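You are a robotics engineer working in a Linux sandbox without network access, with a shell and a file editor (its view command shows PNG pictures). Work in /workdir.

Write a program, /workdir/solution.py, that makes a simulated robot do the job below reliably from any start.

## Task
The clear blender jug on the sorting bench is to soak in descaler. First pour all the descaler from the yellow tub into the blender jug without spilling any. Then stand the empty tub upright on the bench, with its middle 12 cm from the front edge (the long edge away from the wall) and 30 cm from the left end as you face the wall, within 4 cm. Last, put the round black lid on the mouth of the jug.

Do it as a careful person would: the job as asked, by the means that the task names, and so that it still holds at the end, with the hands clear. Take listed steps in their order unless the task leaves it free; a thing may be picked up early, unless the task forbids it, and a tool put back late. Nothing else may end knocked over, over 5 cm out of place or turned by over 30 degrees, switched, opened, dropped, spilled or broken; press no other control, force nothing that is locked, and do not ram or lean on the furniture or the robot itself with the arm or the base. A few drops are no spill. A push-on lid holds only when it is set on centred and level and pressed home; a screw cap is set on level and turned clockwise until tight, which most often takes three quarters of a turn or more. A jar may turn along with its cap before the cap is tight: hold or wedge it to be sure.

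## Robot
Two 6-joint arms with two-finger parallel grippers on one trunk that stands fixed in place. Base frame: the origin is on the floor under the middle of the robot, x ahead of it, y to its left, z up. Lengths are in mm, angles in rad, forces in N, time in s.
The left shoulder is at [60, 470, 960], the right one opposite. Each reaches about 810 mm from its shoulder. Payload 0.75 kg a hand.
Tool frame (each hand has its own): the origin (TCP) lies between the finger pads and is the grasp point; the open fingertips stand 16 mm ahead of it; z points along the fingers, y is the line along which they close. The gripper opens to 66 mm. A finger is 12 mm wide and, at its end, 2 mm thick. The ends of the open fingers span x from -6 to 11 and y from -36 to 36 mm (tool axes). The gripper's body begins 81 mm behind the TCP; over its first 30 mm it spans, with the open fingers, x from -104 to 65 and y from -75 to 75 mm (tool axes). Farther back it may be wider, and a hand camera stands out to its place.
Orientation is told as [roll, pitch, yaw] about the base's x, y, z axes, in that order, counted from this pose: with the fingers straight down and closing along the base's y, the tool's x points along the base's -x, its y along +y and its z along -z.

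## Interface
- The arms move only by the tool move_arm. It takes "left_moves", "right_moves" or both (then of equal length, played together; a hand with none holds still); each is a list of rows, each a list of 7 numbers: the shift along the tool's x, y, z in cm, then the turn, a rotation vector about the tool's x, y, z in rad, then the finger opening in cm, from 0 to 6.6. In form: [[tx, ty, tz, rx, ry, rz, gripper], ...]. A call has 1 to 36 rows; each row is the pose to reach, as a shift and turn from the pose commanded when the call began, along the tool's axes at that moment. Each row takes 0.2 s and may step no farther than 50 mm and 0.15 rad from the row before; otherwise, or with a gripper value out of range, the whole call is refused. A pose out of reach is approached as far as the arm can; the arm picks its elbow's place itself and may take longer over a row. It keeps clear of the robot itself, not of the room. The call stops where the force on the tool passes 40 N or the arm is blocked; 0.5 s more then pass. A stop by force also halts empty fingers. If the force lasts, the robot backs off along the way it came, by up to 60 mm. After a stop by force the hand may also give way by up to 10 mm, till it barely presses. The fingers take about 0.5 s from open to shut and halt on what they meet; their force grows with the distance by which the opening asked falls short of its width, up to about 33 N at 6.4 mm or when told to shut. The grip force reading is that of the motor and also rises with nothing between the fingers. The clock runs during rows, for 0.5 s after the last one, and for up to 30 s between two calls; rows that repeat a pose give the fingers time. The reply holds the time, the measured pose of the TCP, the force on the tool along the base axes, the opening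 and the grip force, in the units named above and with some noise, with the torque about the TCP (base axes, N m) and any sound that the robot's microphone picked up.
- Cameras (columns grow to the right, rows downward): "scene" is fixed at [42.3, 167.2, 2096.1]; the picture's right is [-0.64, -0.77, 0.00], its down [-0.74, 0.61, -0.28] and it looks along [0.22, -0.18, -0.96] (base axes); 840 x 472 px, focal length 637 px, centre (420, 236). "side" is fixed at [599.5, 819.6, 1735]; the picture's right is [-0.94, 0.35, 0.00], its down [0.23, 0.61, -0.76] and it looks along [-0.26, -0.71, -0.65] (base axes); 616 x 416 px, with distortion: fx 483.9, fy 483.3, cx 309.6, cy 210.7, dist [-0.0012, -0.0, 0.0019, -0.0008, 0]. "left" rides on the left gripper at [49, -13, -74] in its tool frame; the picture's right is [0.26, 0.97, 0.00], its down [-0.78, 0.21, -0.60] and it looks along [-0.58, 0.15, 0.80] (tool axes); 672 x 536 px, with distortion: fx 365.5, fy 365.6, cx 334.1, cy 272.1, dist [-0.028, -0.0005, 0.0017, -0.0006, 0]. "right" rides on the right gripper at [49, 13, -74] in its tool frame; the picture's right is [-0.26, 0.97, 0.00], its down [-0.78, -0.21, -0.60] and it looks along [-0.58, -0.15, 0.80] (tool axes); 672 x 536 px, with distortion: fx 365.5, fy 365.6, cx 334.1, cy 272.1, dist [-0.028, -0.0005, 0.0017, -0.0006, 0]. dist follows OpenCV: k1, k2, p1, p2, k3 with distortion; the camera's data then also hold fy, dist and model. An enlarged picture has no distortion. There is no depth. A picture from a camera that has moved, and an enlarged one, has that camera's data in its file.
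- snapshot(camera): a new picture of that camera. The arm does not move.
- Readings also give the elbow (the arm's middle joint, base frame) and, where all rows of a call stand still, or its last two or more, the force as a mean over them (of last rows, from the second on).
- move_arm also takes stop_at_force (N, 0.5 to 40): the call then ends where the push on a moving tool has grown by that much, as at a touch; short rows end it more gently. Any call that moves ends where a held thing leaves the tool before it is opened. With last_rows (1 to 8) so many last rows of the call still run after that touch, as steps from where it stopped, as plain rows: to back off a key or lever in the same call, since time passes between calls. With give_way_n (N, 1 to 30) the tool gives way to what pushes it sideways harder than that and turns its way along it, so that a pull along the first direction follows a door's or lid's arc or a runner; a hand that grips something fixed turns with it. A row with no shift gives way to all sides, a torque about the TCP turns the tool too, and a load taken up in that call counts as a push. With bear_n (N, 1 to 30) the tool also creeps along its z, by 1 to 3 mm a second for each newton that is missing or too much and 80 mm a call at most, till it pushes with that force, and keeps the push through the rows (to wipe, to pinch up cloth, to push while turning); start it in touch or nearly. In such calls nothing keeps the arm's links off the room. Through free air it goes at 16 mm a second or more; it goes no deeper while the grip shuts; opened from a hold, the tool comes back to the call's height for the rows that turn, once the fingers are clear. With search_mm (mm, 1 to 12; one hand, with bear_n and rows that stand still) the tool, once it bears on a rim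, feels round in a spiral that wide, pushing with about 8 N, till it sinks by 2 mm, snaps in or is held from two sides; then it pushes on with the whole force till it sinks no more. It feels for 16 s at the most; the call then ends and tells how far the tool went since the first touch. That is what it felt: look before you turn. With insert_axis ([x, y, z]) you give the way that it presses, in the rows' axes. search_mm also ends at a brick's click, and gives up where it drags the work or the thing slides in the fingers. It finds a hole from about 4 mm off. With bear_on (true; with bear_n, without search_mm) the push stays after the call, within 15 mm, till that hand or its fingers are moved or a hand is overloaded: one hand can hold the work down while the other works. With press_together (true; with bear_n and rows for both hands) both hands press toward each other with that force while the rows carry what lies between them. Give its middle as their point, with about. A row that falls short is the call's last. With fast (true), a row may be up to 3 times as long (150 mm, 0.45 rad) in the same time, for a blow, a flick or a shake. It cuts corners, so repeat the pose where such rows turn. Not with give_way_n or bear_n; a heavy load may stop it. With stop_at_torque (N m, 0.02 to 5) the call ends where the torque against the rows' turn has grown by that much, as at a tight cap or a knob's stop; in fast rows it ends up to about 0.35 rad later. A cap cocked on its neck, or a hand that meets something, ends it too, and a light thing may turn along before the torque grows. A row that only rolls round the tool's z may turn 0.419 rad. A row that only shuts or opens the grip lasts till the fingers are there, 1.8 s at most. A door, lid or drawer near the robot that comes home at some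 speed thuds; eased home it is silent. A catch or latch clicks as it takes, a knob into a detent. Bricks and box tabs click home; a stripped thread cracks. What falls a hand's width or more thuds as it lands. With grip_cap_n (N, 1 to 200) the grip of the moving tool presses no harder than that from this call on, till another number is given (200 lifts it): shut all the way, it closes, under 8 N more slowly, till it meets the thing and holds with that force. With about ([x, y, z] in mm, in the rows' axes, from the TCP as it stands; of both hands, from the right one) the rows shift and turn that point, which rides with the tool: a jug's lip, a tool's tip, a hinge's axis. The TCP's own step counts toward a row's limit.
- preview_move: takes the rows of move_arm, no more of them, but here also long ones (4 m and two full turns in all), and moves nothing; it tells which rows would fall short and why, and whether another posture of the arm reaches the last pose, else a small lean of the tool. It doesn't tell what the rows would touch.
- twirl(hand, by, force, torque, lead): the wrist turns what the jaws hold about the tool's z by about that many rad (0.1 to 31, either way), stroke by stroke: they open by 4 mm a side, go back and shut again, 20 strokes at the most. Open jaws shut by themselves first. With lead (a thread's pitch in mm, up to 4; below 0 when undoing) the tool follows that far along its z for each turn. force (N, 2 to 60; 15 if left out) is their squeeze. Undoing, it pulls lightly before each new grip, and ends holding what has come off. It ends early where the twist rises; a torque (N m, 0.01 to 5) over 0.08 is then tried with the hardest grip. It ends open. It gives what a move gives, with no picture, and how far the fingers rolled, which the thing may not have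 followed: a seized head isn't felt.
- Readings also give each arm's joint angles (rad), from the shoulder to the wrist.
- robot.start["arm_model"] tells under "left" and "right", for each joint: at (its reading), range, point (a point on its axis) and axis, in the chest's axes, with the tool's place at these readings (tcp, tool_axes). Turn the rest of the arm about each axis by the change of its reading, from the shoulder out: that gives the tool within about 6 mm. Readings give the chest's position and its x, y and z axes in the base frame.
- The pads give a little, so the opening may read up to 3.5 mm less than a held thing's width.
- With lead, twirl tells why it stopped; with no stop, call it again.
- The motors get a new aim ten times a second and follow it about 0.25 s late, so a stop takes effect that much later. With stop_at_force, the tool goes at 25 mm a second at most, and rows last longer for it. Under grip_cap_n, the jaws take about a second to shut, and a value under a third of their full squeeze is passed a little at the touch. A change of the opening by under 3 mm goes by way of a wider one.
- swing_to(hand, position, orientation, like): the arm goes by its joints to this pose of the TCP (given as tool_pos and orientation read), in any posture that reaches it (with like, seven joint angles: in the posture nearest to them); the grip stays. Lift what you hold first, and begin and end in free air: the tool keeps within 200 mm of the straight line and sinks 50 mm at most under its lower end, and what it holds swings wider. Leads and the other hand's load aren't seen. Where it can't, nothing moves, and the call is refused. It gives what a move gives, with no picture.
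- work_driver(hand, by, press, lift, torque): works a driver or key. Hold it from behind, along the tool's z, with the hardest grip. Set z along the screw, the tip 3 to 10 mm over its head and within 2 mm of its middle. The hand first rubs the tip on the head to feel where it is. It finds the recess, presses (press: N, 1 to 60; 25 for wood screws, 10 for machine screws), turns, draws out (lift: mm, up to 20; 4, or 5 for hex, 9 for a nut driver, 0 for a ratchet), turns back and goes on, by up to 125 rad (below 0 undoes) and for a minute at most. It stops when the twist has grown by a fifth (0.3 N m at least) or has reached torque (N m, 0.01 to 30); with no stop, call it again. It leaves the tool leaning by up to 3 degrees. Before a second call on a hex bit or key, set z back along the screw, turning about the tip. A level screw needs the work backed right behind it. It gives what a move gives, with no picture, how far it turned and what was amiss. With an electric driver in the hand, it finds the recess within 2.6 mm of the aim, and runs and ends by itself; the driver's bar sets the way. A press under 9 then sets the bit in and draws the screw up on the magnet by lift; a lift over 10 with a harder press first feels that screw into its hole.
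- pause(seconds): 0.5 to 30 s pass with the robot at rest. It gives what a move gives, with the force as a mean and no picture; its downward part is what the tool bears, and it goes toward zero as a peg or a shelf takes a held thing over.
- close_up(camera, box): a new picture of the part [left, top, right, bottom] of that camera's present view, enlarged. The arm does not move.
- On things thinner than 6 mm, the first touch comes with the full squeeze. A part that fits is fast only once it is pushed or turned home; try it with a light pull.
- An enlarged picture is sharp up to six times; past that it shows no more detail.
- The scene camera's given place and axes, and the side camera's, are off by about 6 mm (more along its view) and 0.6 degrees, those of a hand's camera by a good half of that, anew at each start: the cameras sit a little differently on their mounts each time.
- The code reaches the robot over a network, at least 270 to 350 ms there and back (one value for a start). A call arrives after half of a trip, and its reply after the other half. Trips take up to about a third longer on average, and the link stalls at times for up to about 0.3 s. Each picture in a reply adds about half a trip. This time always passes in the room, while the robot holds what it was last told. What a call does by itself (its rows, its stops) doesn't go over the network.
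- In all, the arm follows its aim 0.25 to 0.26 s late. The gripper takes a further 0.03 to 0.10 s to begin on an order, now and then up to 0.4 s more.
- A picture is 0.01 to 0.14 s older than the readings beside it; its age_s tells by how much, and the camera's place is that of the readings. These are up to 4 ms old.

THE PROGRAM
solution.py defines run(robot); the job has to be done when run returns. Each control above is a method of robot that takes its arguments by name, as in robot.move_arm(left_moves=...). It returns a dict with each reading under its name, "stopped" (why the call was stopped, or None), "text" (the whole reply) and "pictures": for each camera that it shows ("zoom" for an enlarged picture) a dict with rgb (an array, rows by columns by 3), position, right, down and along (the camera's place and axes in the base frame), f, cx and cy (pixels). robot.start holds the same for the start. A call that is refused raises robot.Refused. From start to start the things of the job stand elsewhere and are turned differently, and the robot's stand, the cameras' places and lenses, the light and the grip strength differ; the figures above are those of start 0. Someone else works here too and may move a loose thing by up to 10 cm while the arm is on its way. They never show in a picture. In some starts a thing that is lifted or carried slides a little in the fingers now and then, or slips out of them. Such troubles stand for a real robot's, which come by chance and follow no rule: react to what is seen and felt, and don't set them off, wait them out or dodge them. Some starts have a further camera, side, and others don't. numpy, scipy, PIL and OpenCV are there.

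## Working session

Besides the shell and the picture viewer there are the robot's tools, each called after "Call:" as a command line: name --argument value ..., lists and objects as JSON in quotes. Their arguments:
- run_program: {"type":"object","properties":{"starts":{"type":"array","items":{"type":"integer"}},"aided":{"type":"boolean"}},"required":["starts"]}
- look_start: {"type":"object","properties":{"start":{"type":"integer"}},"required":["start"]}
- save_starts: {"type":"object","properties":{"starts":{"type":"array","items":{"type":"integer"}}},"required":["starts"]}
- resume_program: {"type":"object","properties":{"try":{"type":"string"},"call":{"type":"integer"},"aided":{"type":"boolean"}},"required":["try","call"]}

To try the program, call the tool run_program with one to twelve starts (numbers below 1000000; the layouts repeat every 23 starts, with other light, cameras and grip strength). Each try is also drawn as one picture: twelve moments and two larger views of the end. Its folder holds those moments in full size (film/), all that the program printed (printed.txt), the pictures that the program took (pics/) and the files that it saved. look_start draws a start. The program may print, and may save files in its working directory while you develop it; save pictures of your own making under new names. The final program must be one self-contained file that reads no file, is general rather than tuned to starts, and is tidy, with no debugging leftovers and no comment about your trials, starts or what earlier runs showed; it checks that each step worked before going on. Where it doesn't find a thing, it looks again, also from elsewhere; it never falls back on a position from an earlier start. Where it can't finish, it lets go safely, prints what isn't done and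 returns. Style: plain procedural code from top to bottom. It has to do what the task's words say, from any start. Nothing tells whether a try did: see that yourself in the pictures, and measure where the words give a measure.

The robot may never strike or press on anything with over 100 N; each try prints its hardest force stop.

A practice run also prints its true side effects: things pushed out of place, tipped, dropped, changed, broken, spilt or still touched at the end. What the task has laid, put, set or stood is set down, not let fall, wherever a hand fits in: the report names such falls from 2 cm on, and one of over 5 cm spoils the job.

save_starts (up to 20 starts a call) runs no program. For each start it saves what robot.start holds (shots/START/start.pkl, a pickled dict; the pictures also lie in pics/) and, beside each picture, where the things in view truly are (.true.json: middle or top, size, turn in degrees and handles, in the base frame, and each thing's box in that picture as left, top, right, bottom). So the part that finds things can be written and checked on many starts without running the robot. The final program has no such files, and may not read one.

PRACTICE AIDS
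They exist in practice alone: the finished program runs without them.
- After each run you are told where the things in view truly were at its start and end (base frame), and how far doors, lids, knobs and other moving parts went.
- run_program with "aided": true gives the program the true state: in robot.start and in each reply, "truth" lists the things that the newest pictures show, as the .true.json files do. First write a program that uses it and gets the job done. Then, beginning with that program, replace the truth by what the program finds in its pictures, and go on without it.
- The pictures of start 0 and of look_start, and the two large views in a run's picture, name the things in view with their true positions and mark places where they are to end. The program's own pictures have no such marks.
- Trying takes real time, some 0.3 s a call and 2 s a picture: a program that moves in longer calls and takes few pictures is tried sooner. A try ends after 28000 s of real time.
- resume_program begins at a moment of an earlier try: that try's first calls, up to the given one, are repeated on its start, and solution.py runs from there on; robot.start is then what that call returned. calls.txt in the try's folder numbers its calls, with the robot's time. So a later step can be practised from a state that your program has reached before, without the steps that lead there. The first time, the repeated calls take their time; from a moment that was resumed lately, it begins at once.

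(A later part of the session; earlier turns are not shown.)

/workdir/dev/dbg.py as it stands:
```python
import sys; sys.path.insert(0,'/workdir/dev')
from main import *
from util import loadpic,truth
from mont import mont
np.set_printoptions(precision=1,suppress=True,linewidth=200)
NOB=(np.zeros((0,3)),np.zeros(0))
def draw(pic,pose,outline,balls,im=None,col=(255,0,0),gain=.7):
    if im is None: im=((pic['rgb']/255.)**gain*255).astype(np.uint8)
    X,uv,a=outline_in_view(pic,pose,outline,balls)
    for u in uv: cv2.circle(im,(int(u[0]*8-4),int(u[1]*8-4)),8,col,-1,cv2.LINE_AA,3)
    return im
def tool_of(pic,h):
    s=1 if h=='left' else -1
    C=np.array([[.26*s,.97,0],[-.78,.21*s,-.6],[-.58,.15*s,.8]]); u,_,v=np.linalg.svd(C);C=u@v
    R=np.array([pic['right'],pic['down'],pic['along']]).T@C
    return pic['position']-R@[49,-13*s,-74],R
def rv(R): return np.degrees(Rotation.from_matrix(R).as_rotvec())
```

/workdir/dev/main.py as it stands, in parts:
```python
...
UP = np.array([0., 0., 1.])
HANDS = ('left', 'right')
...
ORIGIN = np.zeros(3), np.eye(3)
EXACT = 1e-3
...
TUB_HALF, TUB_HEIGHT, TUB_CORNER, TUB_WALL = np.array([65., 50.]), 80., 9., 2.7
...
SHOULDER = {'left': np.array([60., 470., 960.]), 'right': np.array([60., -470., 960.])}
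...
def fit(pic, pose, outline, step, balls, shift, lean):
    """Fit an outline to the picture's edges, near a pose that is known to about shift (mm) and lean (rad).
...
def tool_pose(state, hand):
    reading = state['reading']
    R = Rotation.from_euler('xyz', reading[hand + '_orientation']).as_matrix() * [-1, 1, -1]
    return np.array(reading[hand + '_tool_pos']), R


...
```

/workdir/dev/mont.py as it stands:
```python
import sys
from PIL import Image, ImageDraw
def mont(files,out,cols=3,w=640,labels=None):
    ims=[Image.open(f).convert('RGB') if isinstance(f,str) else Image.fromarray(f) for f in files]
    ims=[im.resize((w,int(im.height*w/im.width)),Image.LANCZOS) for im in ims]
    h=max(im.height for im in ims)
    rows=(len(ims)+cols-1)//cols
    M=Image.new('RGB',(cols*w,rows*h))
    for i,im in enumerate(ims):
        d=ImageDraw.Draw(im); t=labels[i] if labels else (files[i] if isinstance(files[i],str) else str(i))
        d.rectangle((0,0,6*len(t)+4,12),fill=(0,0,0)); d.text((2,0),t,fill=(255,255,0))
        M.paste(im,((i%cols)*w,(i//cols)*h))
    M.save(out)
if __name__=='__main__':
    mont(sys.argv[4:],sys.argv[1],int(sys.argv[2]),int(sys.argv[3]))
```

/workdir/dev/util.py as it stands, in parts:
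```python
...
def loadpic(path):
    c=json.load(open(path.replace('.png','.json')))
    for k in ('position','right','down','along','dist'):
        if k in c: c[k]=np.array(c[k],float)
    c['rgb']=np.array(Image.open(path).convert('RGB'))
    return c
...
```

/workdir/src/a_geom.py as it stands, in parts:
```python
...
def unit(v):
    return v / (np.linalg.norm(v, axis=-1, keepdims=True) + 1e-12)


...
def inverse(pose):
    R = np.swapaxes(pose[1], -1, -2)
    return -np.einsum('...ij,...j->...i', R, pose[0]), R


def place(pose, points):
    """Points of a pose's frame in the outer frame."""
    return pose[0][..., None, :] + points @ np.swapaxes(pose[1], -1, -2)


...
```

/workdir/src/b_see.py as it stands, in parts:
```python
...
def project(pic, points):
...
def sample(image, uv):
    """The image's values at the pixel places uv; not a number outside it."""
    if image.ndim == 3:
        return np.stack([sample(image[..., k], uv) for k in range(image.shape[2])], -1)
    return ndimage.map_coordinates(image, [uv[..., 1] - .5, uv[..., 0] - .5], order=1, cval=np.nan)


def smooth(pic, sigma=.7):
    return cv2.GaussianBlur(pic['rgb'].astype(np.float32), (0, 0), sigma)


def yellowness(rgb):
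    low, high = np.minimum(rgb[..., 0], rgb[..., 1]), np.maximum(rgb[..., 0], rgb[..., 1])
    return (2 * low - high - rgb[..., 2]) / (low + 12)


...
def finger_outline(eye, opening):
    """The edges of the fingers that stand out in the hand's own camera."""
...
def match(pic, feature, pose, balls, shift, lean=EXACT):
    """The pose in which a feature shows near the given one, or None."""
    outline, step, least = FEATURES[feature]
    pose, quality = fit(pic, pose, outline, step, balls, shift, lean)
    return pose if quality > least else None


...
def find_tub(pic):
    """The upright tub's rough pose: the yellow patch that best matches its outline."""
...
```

```bash
cd /workdir && grep -n -i -B2 -A3 'stopped' runs/013_start3/log.txt | cut -c1-220 | head -60; ls runs/012_start0/ runs/012_start0/pics | head -60
```

```text
48-   #28 right n11 t70.2 [ 478.1   -0.9 1190.8] miss [ 2.   1.  -0.4] 0.5 F [-21.1 -21.4 -19.3] w 2.6 30.3 
49-== tip #28
50:   #29 right n13 t74.2 [ 449.3   20.9 1213.9] miss [-1.2  1.4  0.2] 0.6 F [-5.3 -6.7 -7.2] w 2.6 30.1 stopped in row 13 (right hand): the force on the tool passed its limit at 40 N (the readings are from after the sto
51:PRINT Trouble: the right arm stopped: stopped in row 13 (right hand): the force on the tool passed its limit at 40 N (the readings are from after the stop); the commanded pose is now the measured one.
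52-== clear_away #29
53-== put_down #29
54-== carry #29
55:   #30 right n3 t76.7 [ 448.5   19.9 1218. ] miss [-0.8 -1.  -1.9] 0.4 F [ 8.  12.2 11. ] w 2.6 29.8 stopped in row 3 (right hand): the force on the tool passed its limit at 40 N (the readings are from after the stop)
56:PRINT Trouble: the right arm stopped: stopped in row 3 (right hand): the force on the tool passed its limit at 40 N (the readings are from after the stop); the commanded pose is now the measured one.
57-== clear_away #30
58-== put_down #30
59-== carry #30
60-   #31 right n3 t78.6 [ 447.9   19.1 1224.7] miss [-0.6 -0.8  0.7] 0.1 F [-19.6 -24.7 -24.7] w 2.6 29.8 
61:   #32 right n23 t86.0 [ 448.7   16.2 1201.7] miss [-12.4 158.1  63.1] 52.5 F [-16.  -18.  -17.1] w 2.6 30.2 stopped in row 5 (right hand): the force on the tool passed its limit at 40 N (the readings are from after t
62:PRINT Trouble: the right arm stopped: stopped in row 5 (right hand): the force on the tool passed its limit at 40 N (the readings are from after the stop); the commanded pose is now the measured one.
63-== clear_away #32
64-== put_down #32
65-== carry #32
66:   #33 right n3 t88.5 [ 449.5   17.  1206.1] miss [ 0.8  0.8 -1.6] 0.0 F [0.3 1.  1.1] w 2.6 29.8 stopped in row 3 (right hand): the force on the tool passed its limit at 40 N (the readings are from after the stop); t
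67:PRINT Trouble: the right arm stopped: stopped in row 3 (right hand): the force on the tool passed its limit at 40 N (the readings are from after the stop); the commanded pose is now the measured one.
68-== clear_away #33
69-== put_down #33
70-== carry #33
71-   #34 right n3 t90.8 [ 449.    15.9 1211.9] miss [-0.5 -1.1 -0.2] 0.1 F [-19.2 -24.7 -23.8] w 2.6 30.5 
72:   #35 right n22 t97.5 [ 450.7   12.1 1189.4] miss [ -1.8 163.9  63.1] 48.2 F [-19.  -24.9 -22.6] w 2.6 30.3 stopped in row 5 (right hand): the force on the tool passed its limit at 40 N (the readings are from after t
73:PRINT Trouble: the right arm stopped: stopped in row 5 (right hand): the force on the tool passed its limit at 40 N (the readings are from after the stop); the commanded pose is now the measured one.
74-== clear_away #35
75-== put_down #35
76-== carry #35
77:   #36 right n3 t100.0 [ 450.5   13.5 1192.6] miss [-0.2  1.4 -2.8] 0.4 F [ 7.8 11.6 10.1] w 2.6 29.9 stopped in row 3 (right hand): the force on the tool passed its limit at 40 N (the readings are from after the stop
78:PRINT Trouble: the right arm stopped: stopped in row 3 (right hand): the force on the tool passed its limit at 40 N (the readings are from after the stop); the commanded pose is now the measured one.
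79-== clear_away #36
80-== put_down #36
81-== carry #36
82-   #37 right n3 t102.0 [ 449.7   11.8 1200.8] miss [-0.8 -1.7  2.2] 0.2 F [-20.5 -24.7 -23.8] w 2.6 29.8 
83:   #38 right n22 t107.0 [ 451.3    6.6 1179. ] miss [-17.4 151.1  42.3] 49.4 F [-19.5 -25.4 -24.1] w 2.6 30.2 stopped in row 5 (right hand): the force on the tool passed its limit at 40 N (the readings are from after 
84:PRINT Trouble: the right arm stopped: stopped in row 5 (right hand): the force on the tool passed its limit at 40 N (the readings are from after the stop); the commanded pose is now the measured one.
85-== clear_away #38
86-== put_down #38
87-== carry #38
88-   #39 right n3 t108.9 [ 451.6    7.1 1185. ] miss [0.3 0.5 0. ] 0.0 F [-19.4 -25.8 -23.5] w 2.6 30.1 
89:   #40 right n20 t115.7 [ 461.8  -12.1 1180.4] miss [-71.7  49.3  12.7] 32.2 F [1.6 0.3 1.6] w 2.6 29.1 stopped in row 10 (right hand): the force on the tool passed its limit at 40 N (the readings are from after the s
90:PRINT Trouble: the right arm stopped: stopped in row 10 (right hand): the force on the tool passed its limit at 40 N (the readings are from after the stop); the commanded pose is now the measured one.
91-== clear_away #40
92-== put_down #40
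93-== carry #40
--
95-   #42 right n3 t119.2 [ 459.4  -12.7 1191.4] miss [-2.4 -0.6  5. ] 0.5 F [-18.6 -24.3 -22.6] w 2.6 30.1 
96-   #43 right n3 t120.6 [ 461.3  -10.3 1186.2] miss [-0.5  1.8 -0.2] 0.5 F [ 7.7 11.  10.7] w 2.6 29.9 
97:   #44 right n36 t125.3 [ 463.4  -13.  1169. ] miss [-84.2 108.5 198. ] 61.4 F [-20.3 -25.  -22. ] w 2.6 30.0 stopped in row 5 (right hand): the force on the tool passed its limit at 40 N (the readings are from after 
98:PRINT Trouble: the right arm stopped: stopped in row 5 (right hand): the force on the tool passed its limit at 40 N (the readings are from after the stop); the commanded pose is now the measured one.
99-== clear_away #44
100-== put_down #44
101-== carry #44
runs/012_start0/:
calls.txt
film
film.png
fit002_tub.jpg
fit003_cone.jpg
fit003_rim.jpg
fit004_lid.jpg
fit007_tub.jpg
fit009_tub.jpg
fit011_tub.jpg
fit013_tub.jpg
fit018_tub.jpg
fit019_cone.jpg
fit019_rim.jpg
fit020_lid.jpg
fit023_tub.jpg
fit025_tub.jpg
fit027_tub.jpg
fit029_tub.jpg
fit031_tub.jpg
fit033_tub.jpg
fit035_tub.jpg
fit036_tub.jpg
fit039_tub.jpg
fit040_tub.jpg
fit041_cone.jpg
fit041_rim.jpg
fit044_tub.jpg
fit045_tub.jpg
fit046_cone.jpg
fit046_rim.jpg
fit053_tub.jpg
fit056_tub.jpg
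fit074_tub.jpg
fit076_cone.jpg
fit076_rim.jpg
fit077_lid.jpg
fit080_lid.jpg
fit081_lid.jpg
fit083_lid.jpg
fit085_lid.jpg
fit087_lid.jpg
fit089_lid.jpg
fit091_lid.jpg
fit093_lid.jpg
fit094_lid.jpg
fit097_lid.jpg
fit098_cone.jpg
fit098_rim.jpg
fit100_lid.jpg
fit101_lid.jpg
fit103_lid.jpg
fit106_lid.jpg
fit124_lid.jpg
fit126_tub.jpg
log.txt
pics
printed.txt
solution.py
```

```bash
cd /workdir/dev && cat > t12.py <<'E'
from dbg import *
import pickle
np.set_printoptions(precision=2)
out=[]
for s in range(40):
    st=pickle.load(open(f'../shots/{s}/start.pkl','rb'))
    for h in HANDS:
        pic=st['pictures'][h]; p,R=tool_pose({'reading':st},h)
        pic=dict(pic,position=(pic['position']-p)@R,**{a:np.array(pic[a])@R for a in ('right','down','along')})
        pose,q=fit(pic,ORIGIN,lambda e:finger_outline(e,st[h+'_gripper_width']),dark_step,NOB,4,.006)
        out.append(np.r_[s,h=='right',q,pose[0],rv(pose[1])])
out=np.array(out); print(out[out[:,2].argsort()][:10]); print(out[:,2:].mean(0),out[:,2:].std(0),np.abs(out[:,2:]).max(0))
print(type(st['pictures']['left']['position']),type(st['pictures']['left']['right']),st.keys())
E
python3 t12.py
```

```text
[[ 6.    0.    0.95 -2.14 -2.64  1.02 -0.14 -0.    0.34]
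 [ 0.    0.    0.97 -4.27  3.18  4.8  -0.11 -0.02  0.19]
 [19.    0.    0.98 -1.32 -0.39  1.62  0.11  0.01 -0.21]
 [12.    0.    0.98 -0.15  0.62 -0.1  -0.09 -0.01  0.11]
 [36.    0.    0.99 -2.19  1.65  3.99 -0.08 -0.02  0.15]
 [30.    0.    0.99 -0.16 -1.39  1.64  0.    0.01 -0.02]
 [14.    0.    0.99  0.73  0.76  1.28 -0.09 -0.    0.1 ]
 [32.    0.    0.99 -2.28  0.18  6.11  0.   -0.04 -0.  ]
 [11.    0.    0.99  4.61  5.01 -2.04 -0.14 -0.02  0.21]
 [23.    0.    0.99  1.91 -1.63 -4.52 -0.    0.01  0.01]]
[ 1.    0.02  0.05 -0.06 -0.03  0.    0.03] [0.01 3.02 2.39 3.26 0.09 0.03 0.16] [1.   8.16 6.84 7.57 0.25 0.09 0.41]
<class 'numpy.ndarray'> <class 'numpy.ndarray'> dict_keys(['stopped', 'text', 'time_s', 'left_tool_pos', 'left_orientation', 'left_wrist_force', 'left_moment', 'left_gripper_width', 'left_finger_force', 'left_joint angles', 'left_elbow', 'right_tool_pos', 'right_orientation', 'right_wrist_force', 'right_moment', 'right_gripper_width', 'right_finger_force', 'right_joint angles', 'right_elbow', 'chest position', 'chest axes', 'pictures', 'arm_model'])
```

```bash
cd /workdir && ls runs/012_start0/pics | grep png | tr '\n' ' '; ls runs/013_start1/*tub.jpg runs/013_start6/*tub.jpg runs/013_start2/*tub.jpg | tr '\n' ' '; python3 dev/mont.py out/m1.png 4 400 runs/012_start0/fit002_tub.jpg runs/012_start0/fit126_tub.jpg runs/012_start0/fit035_tub.jpg runs/012_start0/fit039_tub.jpg runs/012_start0/fit044_tub.jpg runs/012_start0/fit045_tub.jpg runs/012_start0/fit053_tub.jpg runs/012_start0/fit056_tub.jpg
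```

```text
000_left.png 000_right.png 000_scene.png 000_side.png 001_scene.png 002_zoom.png 003_zoom.png 005_zoom.png 009_left.png 011_left.png 014_left.png 016_left.png 022_scene.png 023_zoom.png 024_zoom.png 025_zoom.png 029_left.png 031_left.png 034_left.png 036_left.png 038_left.png 041_left.png 043_left.png 044_zoom.png 048_left.png 049_zoom.png 051_zoom.png 054_left.png 056_zoom.png 057_zoom.png 067_left.png 071_left.png 085_scene.png 091_scene.png 092_zoom.png 093_scene.png 094_zoom.png 095_zoom.png 099_zoom.png 100_left.png 102_left.png 104_left.png 106_left.png 108_left.png 111_left.png 113_left.png 114_zoom.png 118_left.png 119_zoom.png 121_left.png 122_zoom.png 125_zoom.png 128_zoom.png 142_scene.png 147_zoom.png 149_scene.png 150_zoom.png runs/013_start1/fit002_tub.jpg runs/013_start1/fit007_tub.jpg runs/013_start1/fit008_tub.jpg runs/013_start1/fit011_tub.jpg runs/013_start1/fit014_tub.jpg runs/013_start1/fit017_tub.jpg runs/013_start1/fit021_tub.jpg runs/013_start1/fit024_tub.jpg runs/013_start1/fit025_tub.jpg runs/013_start1/fit029_tub.jpg runs/013_start1/fit030_tub.jpg runs/013_start1/fit034_tub.jpg runs/013_start1/fit035_tub.jpg runs/013_start1/fit042_tub.jpg runs/013_start1/fit046_tub.jpg runs/013_start1/fit067_tub.jpg runs/013_start2/fit002_tub.jpg runs/013_start2/fit007_tub.jpg runs/013_start2/fit008_tub.jpg runs/013_start2/fit011_tub.jpg runs/013_start2/fit014_tub.jpg runs/013_start2/fit022_tub.jpg runs/013_start2/fit027_tub.jpg runs/013_start2/fit028_tub.jpg runs/013_start2/fit031_tub.jpg runs/013_start2/fit034_tub.jpg runs/013_start2/fit042_tub.jpg runs/013_start2/fit047_tub.jpg runs/013_start2/fit048_tub.jpg runs/013_start2/fit051_tub.jpg runs/013_start2/fit054_tub.jpg runs/013_start2/fit062_tub.jpg runs/013_start2/fit067_tub.jpg runs/013_start2/fit068_tub.jpg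 runs/013_start2/fit071_tub.jpg runs/013_start2/fit074_tub.jpg runs/013_start2/fit082_tub.jpg runs/013_start2/fit087_tub.jpg runs/013_start2/fit088_tub.jpg runs/013_start2/fit091_tub.jpg runs/013_start2/fit094_tub.jpg runs/013_start2/fit102_tub.jpg runs/013_start2/fit107_tub.jpg runs/013_start2/fit108_tub.jpg runs/013_start2/fit111_tub.jpg runs/013_start2/fit114_tub.jpg runs/013_start2/fit122_tub.jpg runs/013_start2/fit127_tub.jpg runs/013_start2/fit128_tub.jpg runs/013_start2/fit131_tub.jpg runs/013_start2/fit134_tub.jpg runs/013_start2/fit142_tub.jpg runs/013_start2/fit147_tub.jpg runs/013_start2/fit148_tub.jpg runs/013_start2/fit151_tub.jpg runs/013_start2/fit154_tub.jpg runs/013_start6/fit002_tub.jpg runs/013_start6/fit007_tub.jpg runs/013_start6/fit009_tub.jpg runs/013_start6/fit011_tub.jpg runs/013_start6/fit013_tub.jpg runs/013_start6/fit016_tub.jpg runs/013_start6/fit020_tub.jpg runs/013_start6/fit021_tub.jpg runs/013_start6/fit025_tub.jpg runs/013_start6/fit046_tub.jpg runs/013_start6/fit051_tub.jpg runs/013_start6/fit052_tub.jpg runs/013_start6/fit054_tub.jpg runs/013_start6/fit056_tub.jpg runs/013_start6/fit066_tub.jpg runs/013_start6/fit071_tub.jpg runs/013_start6/fit072_tub.jpg runs/013_start6/fit074_tub.jpg runs/013_start6/fit076_tub.jpg runs/013_start6/fit086_tub.jpg runs/013_start6/fit091_tub.jpg runs/013_start6/fit092_tub.jpg runs/013_start6/fit095_tub.jpg runs/013_start6/fit097_tub.jpg runs/013_start6/fit107_tub.jpg runs/013_start6/fit112_tub.jpg runs/013_start6/fit113_tub.jpg runs/013_start6/fit116_tub.jpg runs/013_start6/fit118_tub.jpg runs/013_start6/fit129_tub.jpg runs/013_start6/fit134_tub.jpg runs/013_start6/fit135_tub.jpg runs/013_start6/fit137_tub.jpg runs/013_start6/fit145_tub.jpg runs/013_start6/fit150_tub.jpg runs/013_start6/fit151_tub.jpg runs/013_start6/fit154_tub.jpg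 runs/013_start6/fit156_tub.jpg runs/013_start6/fit159_tub.jpg runs/013_start6/fit162_tub.jpg runs/013_start6/fit165_tub.jpg runs/013_start6/fit166_tub.jpg runs/013_start6/fit170_tub.jpg runs/013_start6/fit171_tub.jpg runs/013_start6/fit176_tub.jpg runs/013_start6/fit177_tub.jpg runs/013_start6/fit188_tub.jpg runs/013_start6/fit192_tub.jpg runs/013_start6/fit216_tub.jpg 
```

View /workdir/out/m1.png

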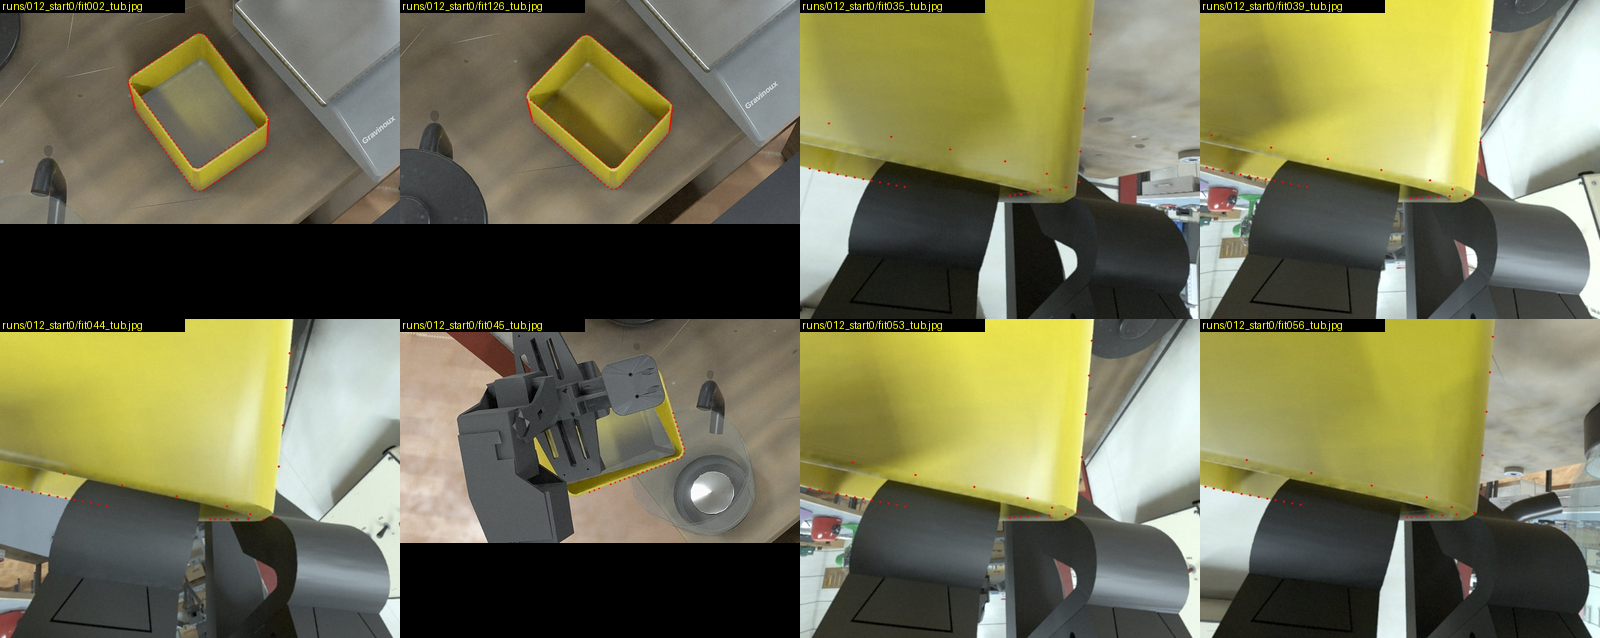

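```bash
cd /workdir/dev && cat > t13.py <<'E'
from dbg import *
import glob
np.set_printoptions(precision=2)
def floor(pic,tub):
    eye=place(inverse(tub),pic['position'][None])[0]
    pts=np.array([[x,y,3.] for x in range(-55,56,5) for y in range(-40,41,5)])
    thr=pts+(eye-pts)*(TUB_HEIGHT-3)/(eye[2]-3)
    pts=pts[(np.abs(thr[:,:2])<TUB_HALF-10).all(1)]
    y=yellowness(sample(smooth(pic),project(pic,place(tub,pts))))
    return len(pts),np.percentile(y,[10,50,90])
for f in [f'../shots/{s}/pics/000_scene.png' for s in range(0,40,2)]:
    pic=loadpic(f); t=find_tub(pic); t=match(pic,'tub',t,NOB,(8,8,EXACT),(EXACT,EXACT,.06)) or t
    print(f[3:12],*floor(pic,t))
for r in ('012_start0','013_start1','013_start6','013_start3'):
    fs=sorted(glob.glob(f'../runs/{r}/pics/*scene.png'))
    for f in (fs[0],fs[-1]):
        pic=loadpic(f); t=find_tub(pic)
        if t: t=match(pic,'tub',t,NOB,(8,8,EXACT),(EXACT,EXACT,.06)) or t; print(f[8:],*floor(pic,t))
E
python3 t13.py
```

```text
shots/0/p 252 [0.12 0.23 0.28]
shots/2/p 352 [0.07 0.14 0.24]
shots/4/p 286 [0.1  0.2  0.24]
shots/6/p 308 [0.07 0.19 0.25]
shots/8/p 260 [0.12 0.21 0.29]
shots/10/ 260 [0.13 0.22 0.29]
shots/12/ 285 [0.13 0.2  0.26]
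shots/14/ 304 [0.07 0.16 0.25]
shots/16/ 330 [0.07 0.12 0.24]
shots/18/ 286 [0.07 0.14 0.25]
shots/20/ 255 [0.12 0.18 0.24]
shots/22/ 315 [0.06 0.16 0.25]
shots/24/ 286 [0.12 0.2  0.26]
shots/26/ 357 [0.1  0.21 0.28]
shots/28/ 345 [0.08 0.19 0.26]
shots/30/ 357 [-0.01  0.12  0.18]
shots/32/ 252 [0.12 0.18 0.23]
shots/34/ 352 [0.06 0.16 0.26]
shots/36/ 308 [-0.    0.11  0.22]
shots/38/ 340 [0.05 0.18 0.26]
012_start0/pics/000_scene.png 252 [0.12 0.23 0.28]
012_start0/pics/149_scene.png 247 [0.46 0.49 0.54]
013_start1/pics/000_scene.png 286 [0.1  0.19 0.25]
013_start1/pics/159_scene.png 308 [0.4  0.44 0.48]
013_start6/pics/000_scene.png 308 [0.07 0.19 0.25]
013_start6/pics/265_scene.png 340 [0.33 0.41 0.47]
013_start3/pics/000_scene.png 308 [0.1  0.2  0.28]
013_start3/pics/078_scene.png 308 [0.07 0.1  0.17]
```

```bash
cd /workdir && for r in 012_start0 013_start1 013_start3 013_start6; do echo $r; grep -h 'align_scene: held\|lowered' runs/$r/log.txt | cut -c1-190; done
```

```text
012_start0
align_scene: held tub [383.5 -61.7 905.1] tilt 2.4 TRUE [382. -62. 906.] yaw -4.0 tilt 3 bias [-0.6  0.7  0.5] shift [-20.3   5.6   0. ]
align_scene: held tub [ 403.5  243.8 1147.4] tilt 14.1 TRUE [ 405.  244. 1147.] yaw -105.0 tilt 15 bias [-0.6  0.7  0.5] shift [-21.9   2.9   0. ]
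align_scene: held tub [ 383.2  227.8 1160.9] tilt 35.5 TRUE [ 385.  227. 1161.] yaw -101.0 tilt 36 bias [-0.6  0.7  0.5] shift [-21.2   2.7   0. ]
lowered True: held tub [348.5 -55.6 901.1] tilt 0.7 TRUE [347. -56. 901.] yaw 8.0 tilt 1 bias [-0.6  0.7  0.5] shift [-21.2   2.7   0. ]
align_scene: held lid [646.   75.2 879.9] tilt 1.5 TRUE [643.  78. 882.] yaw -120.0 tilt 2 bias [-2.  -0.1  3. ] shift [-23.6   3.    0. ]
align_scene: held lid [ 315.7  185.2 1106. ] tilt 1.0 TRUE [ 315.  188. 1106.] yaw -170.0 tilt 1 bias [-2.  -0.1  3. ] shift [-19.3   0.3   0. ]
align_scene: held lid [ 325.7  178.5 1096.4] tilt 0.3 TRUE [ 325.  181. 1096.] yaw -169.0 tilt 1 bias [-2.  -0.1  3. ] shift [-19.7   0.4   0. ]
align_scene: held lid [ 326.1  178.6 1096.9] tilt 0.3 TRUE [ 325.  182. 1097.] yaw -170.0 tilt 1 bias [-2.  -0.1  3. ] shift [-19.2   0.3   0. ]
lowered True: held lid [ 325.8  177.6 1072.7] tilt 1.0 TRUE [ 325.  181. 1072.] yaw -170.0 tilt 0 bias [-2.  -0.1  3. ] shift [-19.2   0.3   0. ]
013_start1
align_scene: held tub [ 344.1 -181.9  929.1] tilt 0.7 TRUE [ 337. -173.  930.] yaw 11.0 tilt 1 bias [ 0.  -1.6 -0.1] shift [21.9 -5.6  0. ]
align_scene: held tub [ 230.7   37.1 1152.7] tilt 14.3 TRUE [ 224.   38. 1152.] yaw 48.0 tilt 14 bias [ 0.  -1.6 -0.1] shift [17.6 -0.1  0. ]
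align_scene: held tub [ 293.5   42.1 1156.1] tilt 35.0 TRUE [ 288.   42. 1154.] yaw 51.0 tilt 34 bias [ 0.  -1.6 -0.1] shift [15.2  1.7  0. ]
lowered True: held tub [ 349.1 -148.   901.2] tilt 0.6 TRUE [ 339. -141.  900.] yaw 22.0 tilt 0 bias [ 0.  -1.6 -0.1] shift [15.2  1.7  0. ]
013_start3
align_scene: held tub [552.6 -82.1 935.9] tilt 0.9 TRUE [544. -93. 925.] yaw 0.0 tilt 1 bias [-1.1  2.9  1.9] shift [24.1  9.9  0. ]
align_scene: held tub [ 410.5  -52.  1149.4] tilt 15.9 TRUE [ 413.  -60. 1156.] yaw 74.0 tilt 21 bias [-1.1  2.9  1.9] shift [24.1  9.9  0. ]
lowered True: held tub [549.3 -72.9 905.9] tilt 1.1 TRUE [537. -84. 900.] yaw -2.0 tilt 0 bias [-1.1  2.9  1.9] shift [24.1  9.9  0. ]
013_start6
align_scene: held tub [ 386.9 -103.5  935.8] tilt 0.2 TRUE [ 389. -108.  933.] yaw 105.0 tilt 0 bias [ 0.2  0.3 -0. ] shift [10.3 -0.3  0. ]
lowered True: held tub [354.5 -82.7 902.2] tilt 0.7 TRUE [360. -83. 900.] yaw 160.0 tilt 0 bias [ 0.2  0.3 -0. ] shift [10.3 -0.3  0. ]
align_scene: held tub [401.1 -77.2 923.8] tilt 0.4 TRUE [398. -81. 929.] yaw 160.0 tilt 2 bias [ 0.1 -7.5 -0.2] shift [13.3 -0.1  0. ]
align_scene: held tub [ 249.   124.9 1153.8] tilt 15.1 TRUE [ 249.  121. 1155.] yaw -161.0 tilt 16 bias [ 0.1 -7.5 -0.2] shift [11.8 -3.4  0. ]
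align_scene: held tub [ 304.3   89.8 1155.9] tilt 34.9 TRUE [ 305.   84. 1155.] yaw -161.0 tilt 36 bias [ 0.1 -7.5 -0.2] shift [9.9 1.7 0. ]
lowered True: held tub [393.5 -91.2 895.1] tilt 0.6 TRUE [391. -96. 900.] yaw 170.0 tilt 0 bias [ 0.1 -7.5 -0.2] shift [9.9 1.7 0. ]
```

```bash
cd /workdir/dev && cat > t14.py <<'E'
from dbg import *
import re,glob
for f in sys.argv[1:]:
    sec='';vals={}
    for l in open(f):
        if l.startswith('=='): sec=l.split()[1]
        m=re.match(r'\s+#(\d+) (\w+) n\d+ t\S+ \[(.*?)\] miss \[(.*?)\] \S+ F \[(.*?)\]',l)
        if m:
            p=np.array(m[3].split(),float);F=np.array(m[5].split(),float);lever=p-SHOULDER[m[2]]
            vals.setdefault(sec,[]).append(np.cross(lever,F)@unit(np.cross(lever,UP))/1000)
    print(f)
    for k,v in vals.items(): print('  ',k,np.sort(v)[::-1][:12])
E
python3 t14.py ../runs/012_start0/log.txt ../runs/013_start1/log.txt ../runs/013_start6/log.txt
```

```text
../runs/012_start0/log.txt
../runs/013_start1/log.txt
   pick_up [3.1 3.  3.  2.9 2.6 2.3 2.3 2.1 2.  1.8 1.7 1.5]
   carry [ 2.7  0.8 -1.3 -4.7 -5.3 -6.  -6.1]
   jug_has_stayed [-3.4 -5. ]
   tip [ 1.8 -0.8 -2.  -2.2 -3.6]
   lower [3.7 3.4 3.  2.7 2.5 2.5 2.4 1.7 1.5]
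   let_go [-0.2 -0.6 -2.8 -3.5 -3.8 -4. ]
   go_home [-1.3 -1.6 -2.  -2.  -2.1 -2.1 -2.2 -2.2 -2.3 -2.3 -2.3 -2.3]
../runs/013_start6/log.txt
   pick_up [14.9 14.8 14.2 14.1 10.2  9.7  9.6  9.1  4.5  4.1  4.1  3.9]
   carry [ 2.6  2.   1.7  1.1  0.7  0.5 -2.3 -3.4 -3.5 -4.8 -6.  -6.2]
   lower [7.2 5.5 4.8 3.8 3.2 3.1 3.  2.9 2.9 2.8 2.8 2.7]
   let_go [-0.1 -0.2 -0.8 -1.  -2.5 -2.6 -2.7 -2.8 -3.9 -4.1 -4.2]
   go_home [-1.5 -1.8 -2.1 -2.1 -2.1 -2.1 -2.1 -2.2 -2.2 -2.2 -2.2 -2.2]
   clear_away [-2.1 -2.4 -2.5 -2.8 -2.9 -3.  -3.1 -3.5 -3.5 -3.7 -3.7 -3.8]
   jug_has_stayed [ 1.2  1.1  0.1 -0.9 -2.8 -3.8 -3.9]
   tip [ 4.  -1.6 -2.6 -4.1 -4.2]
```

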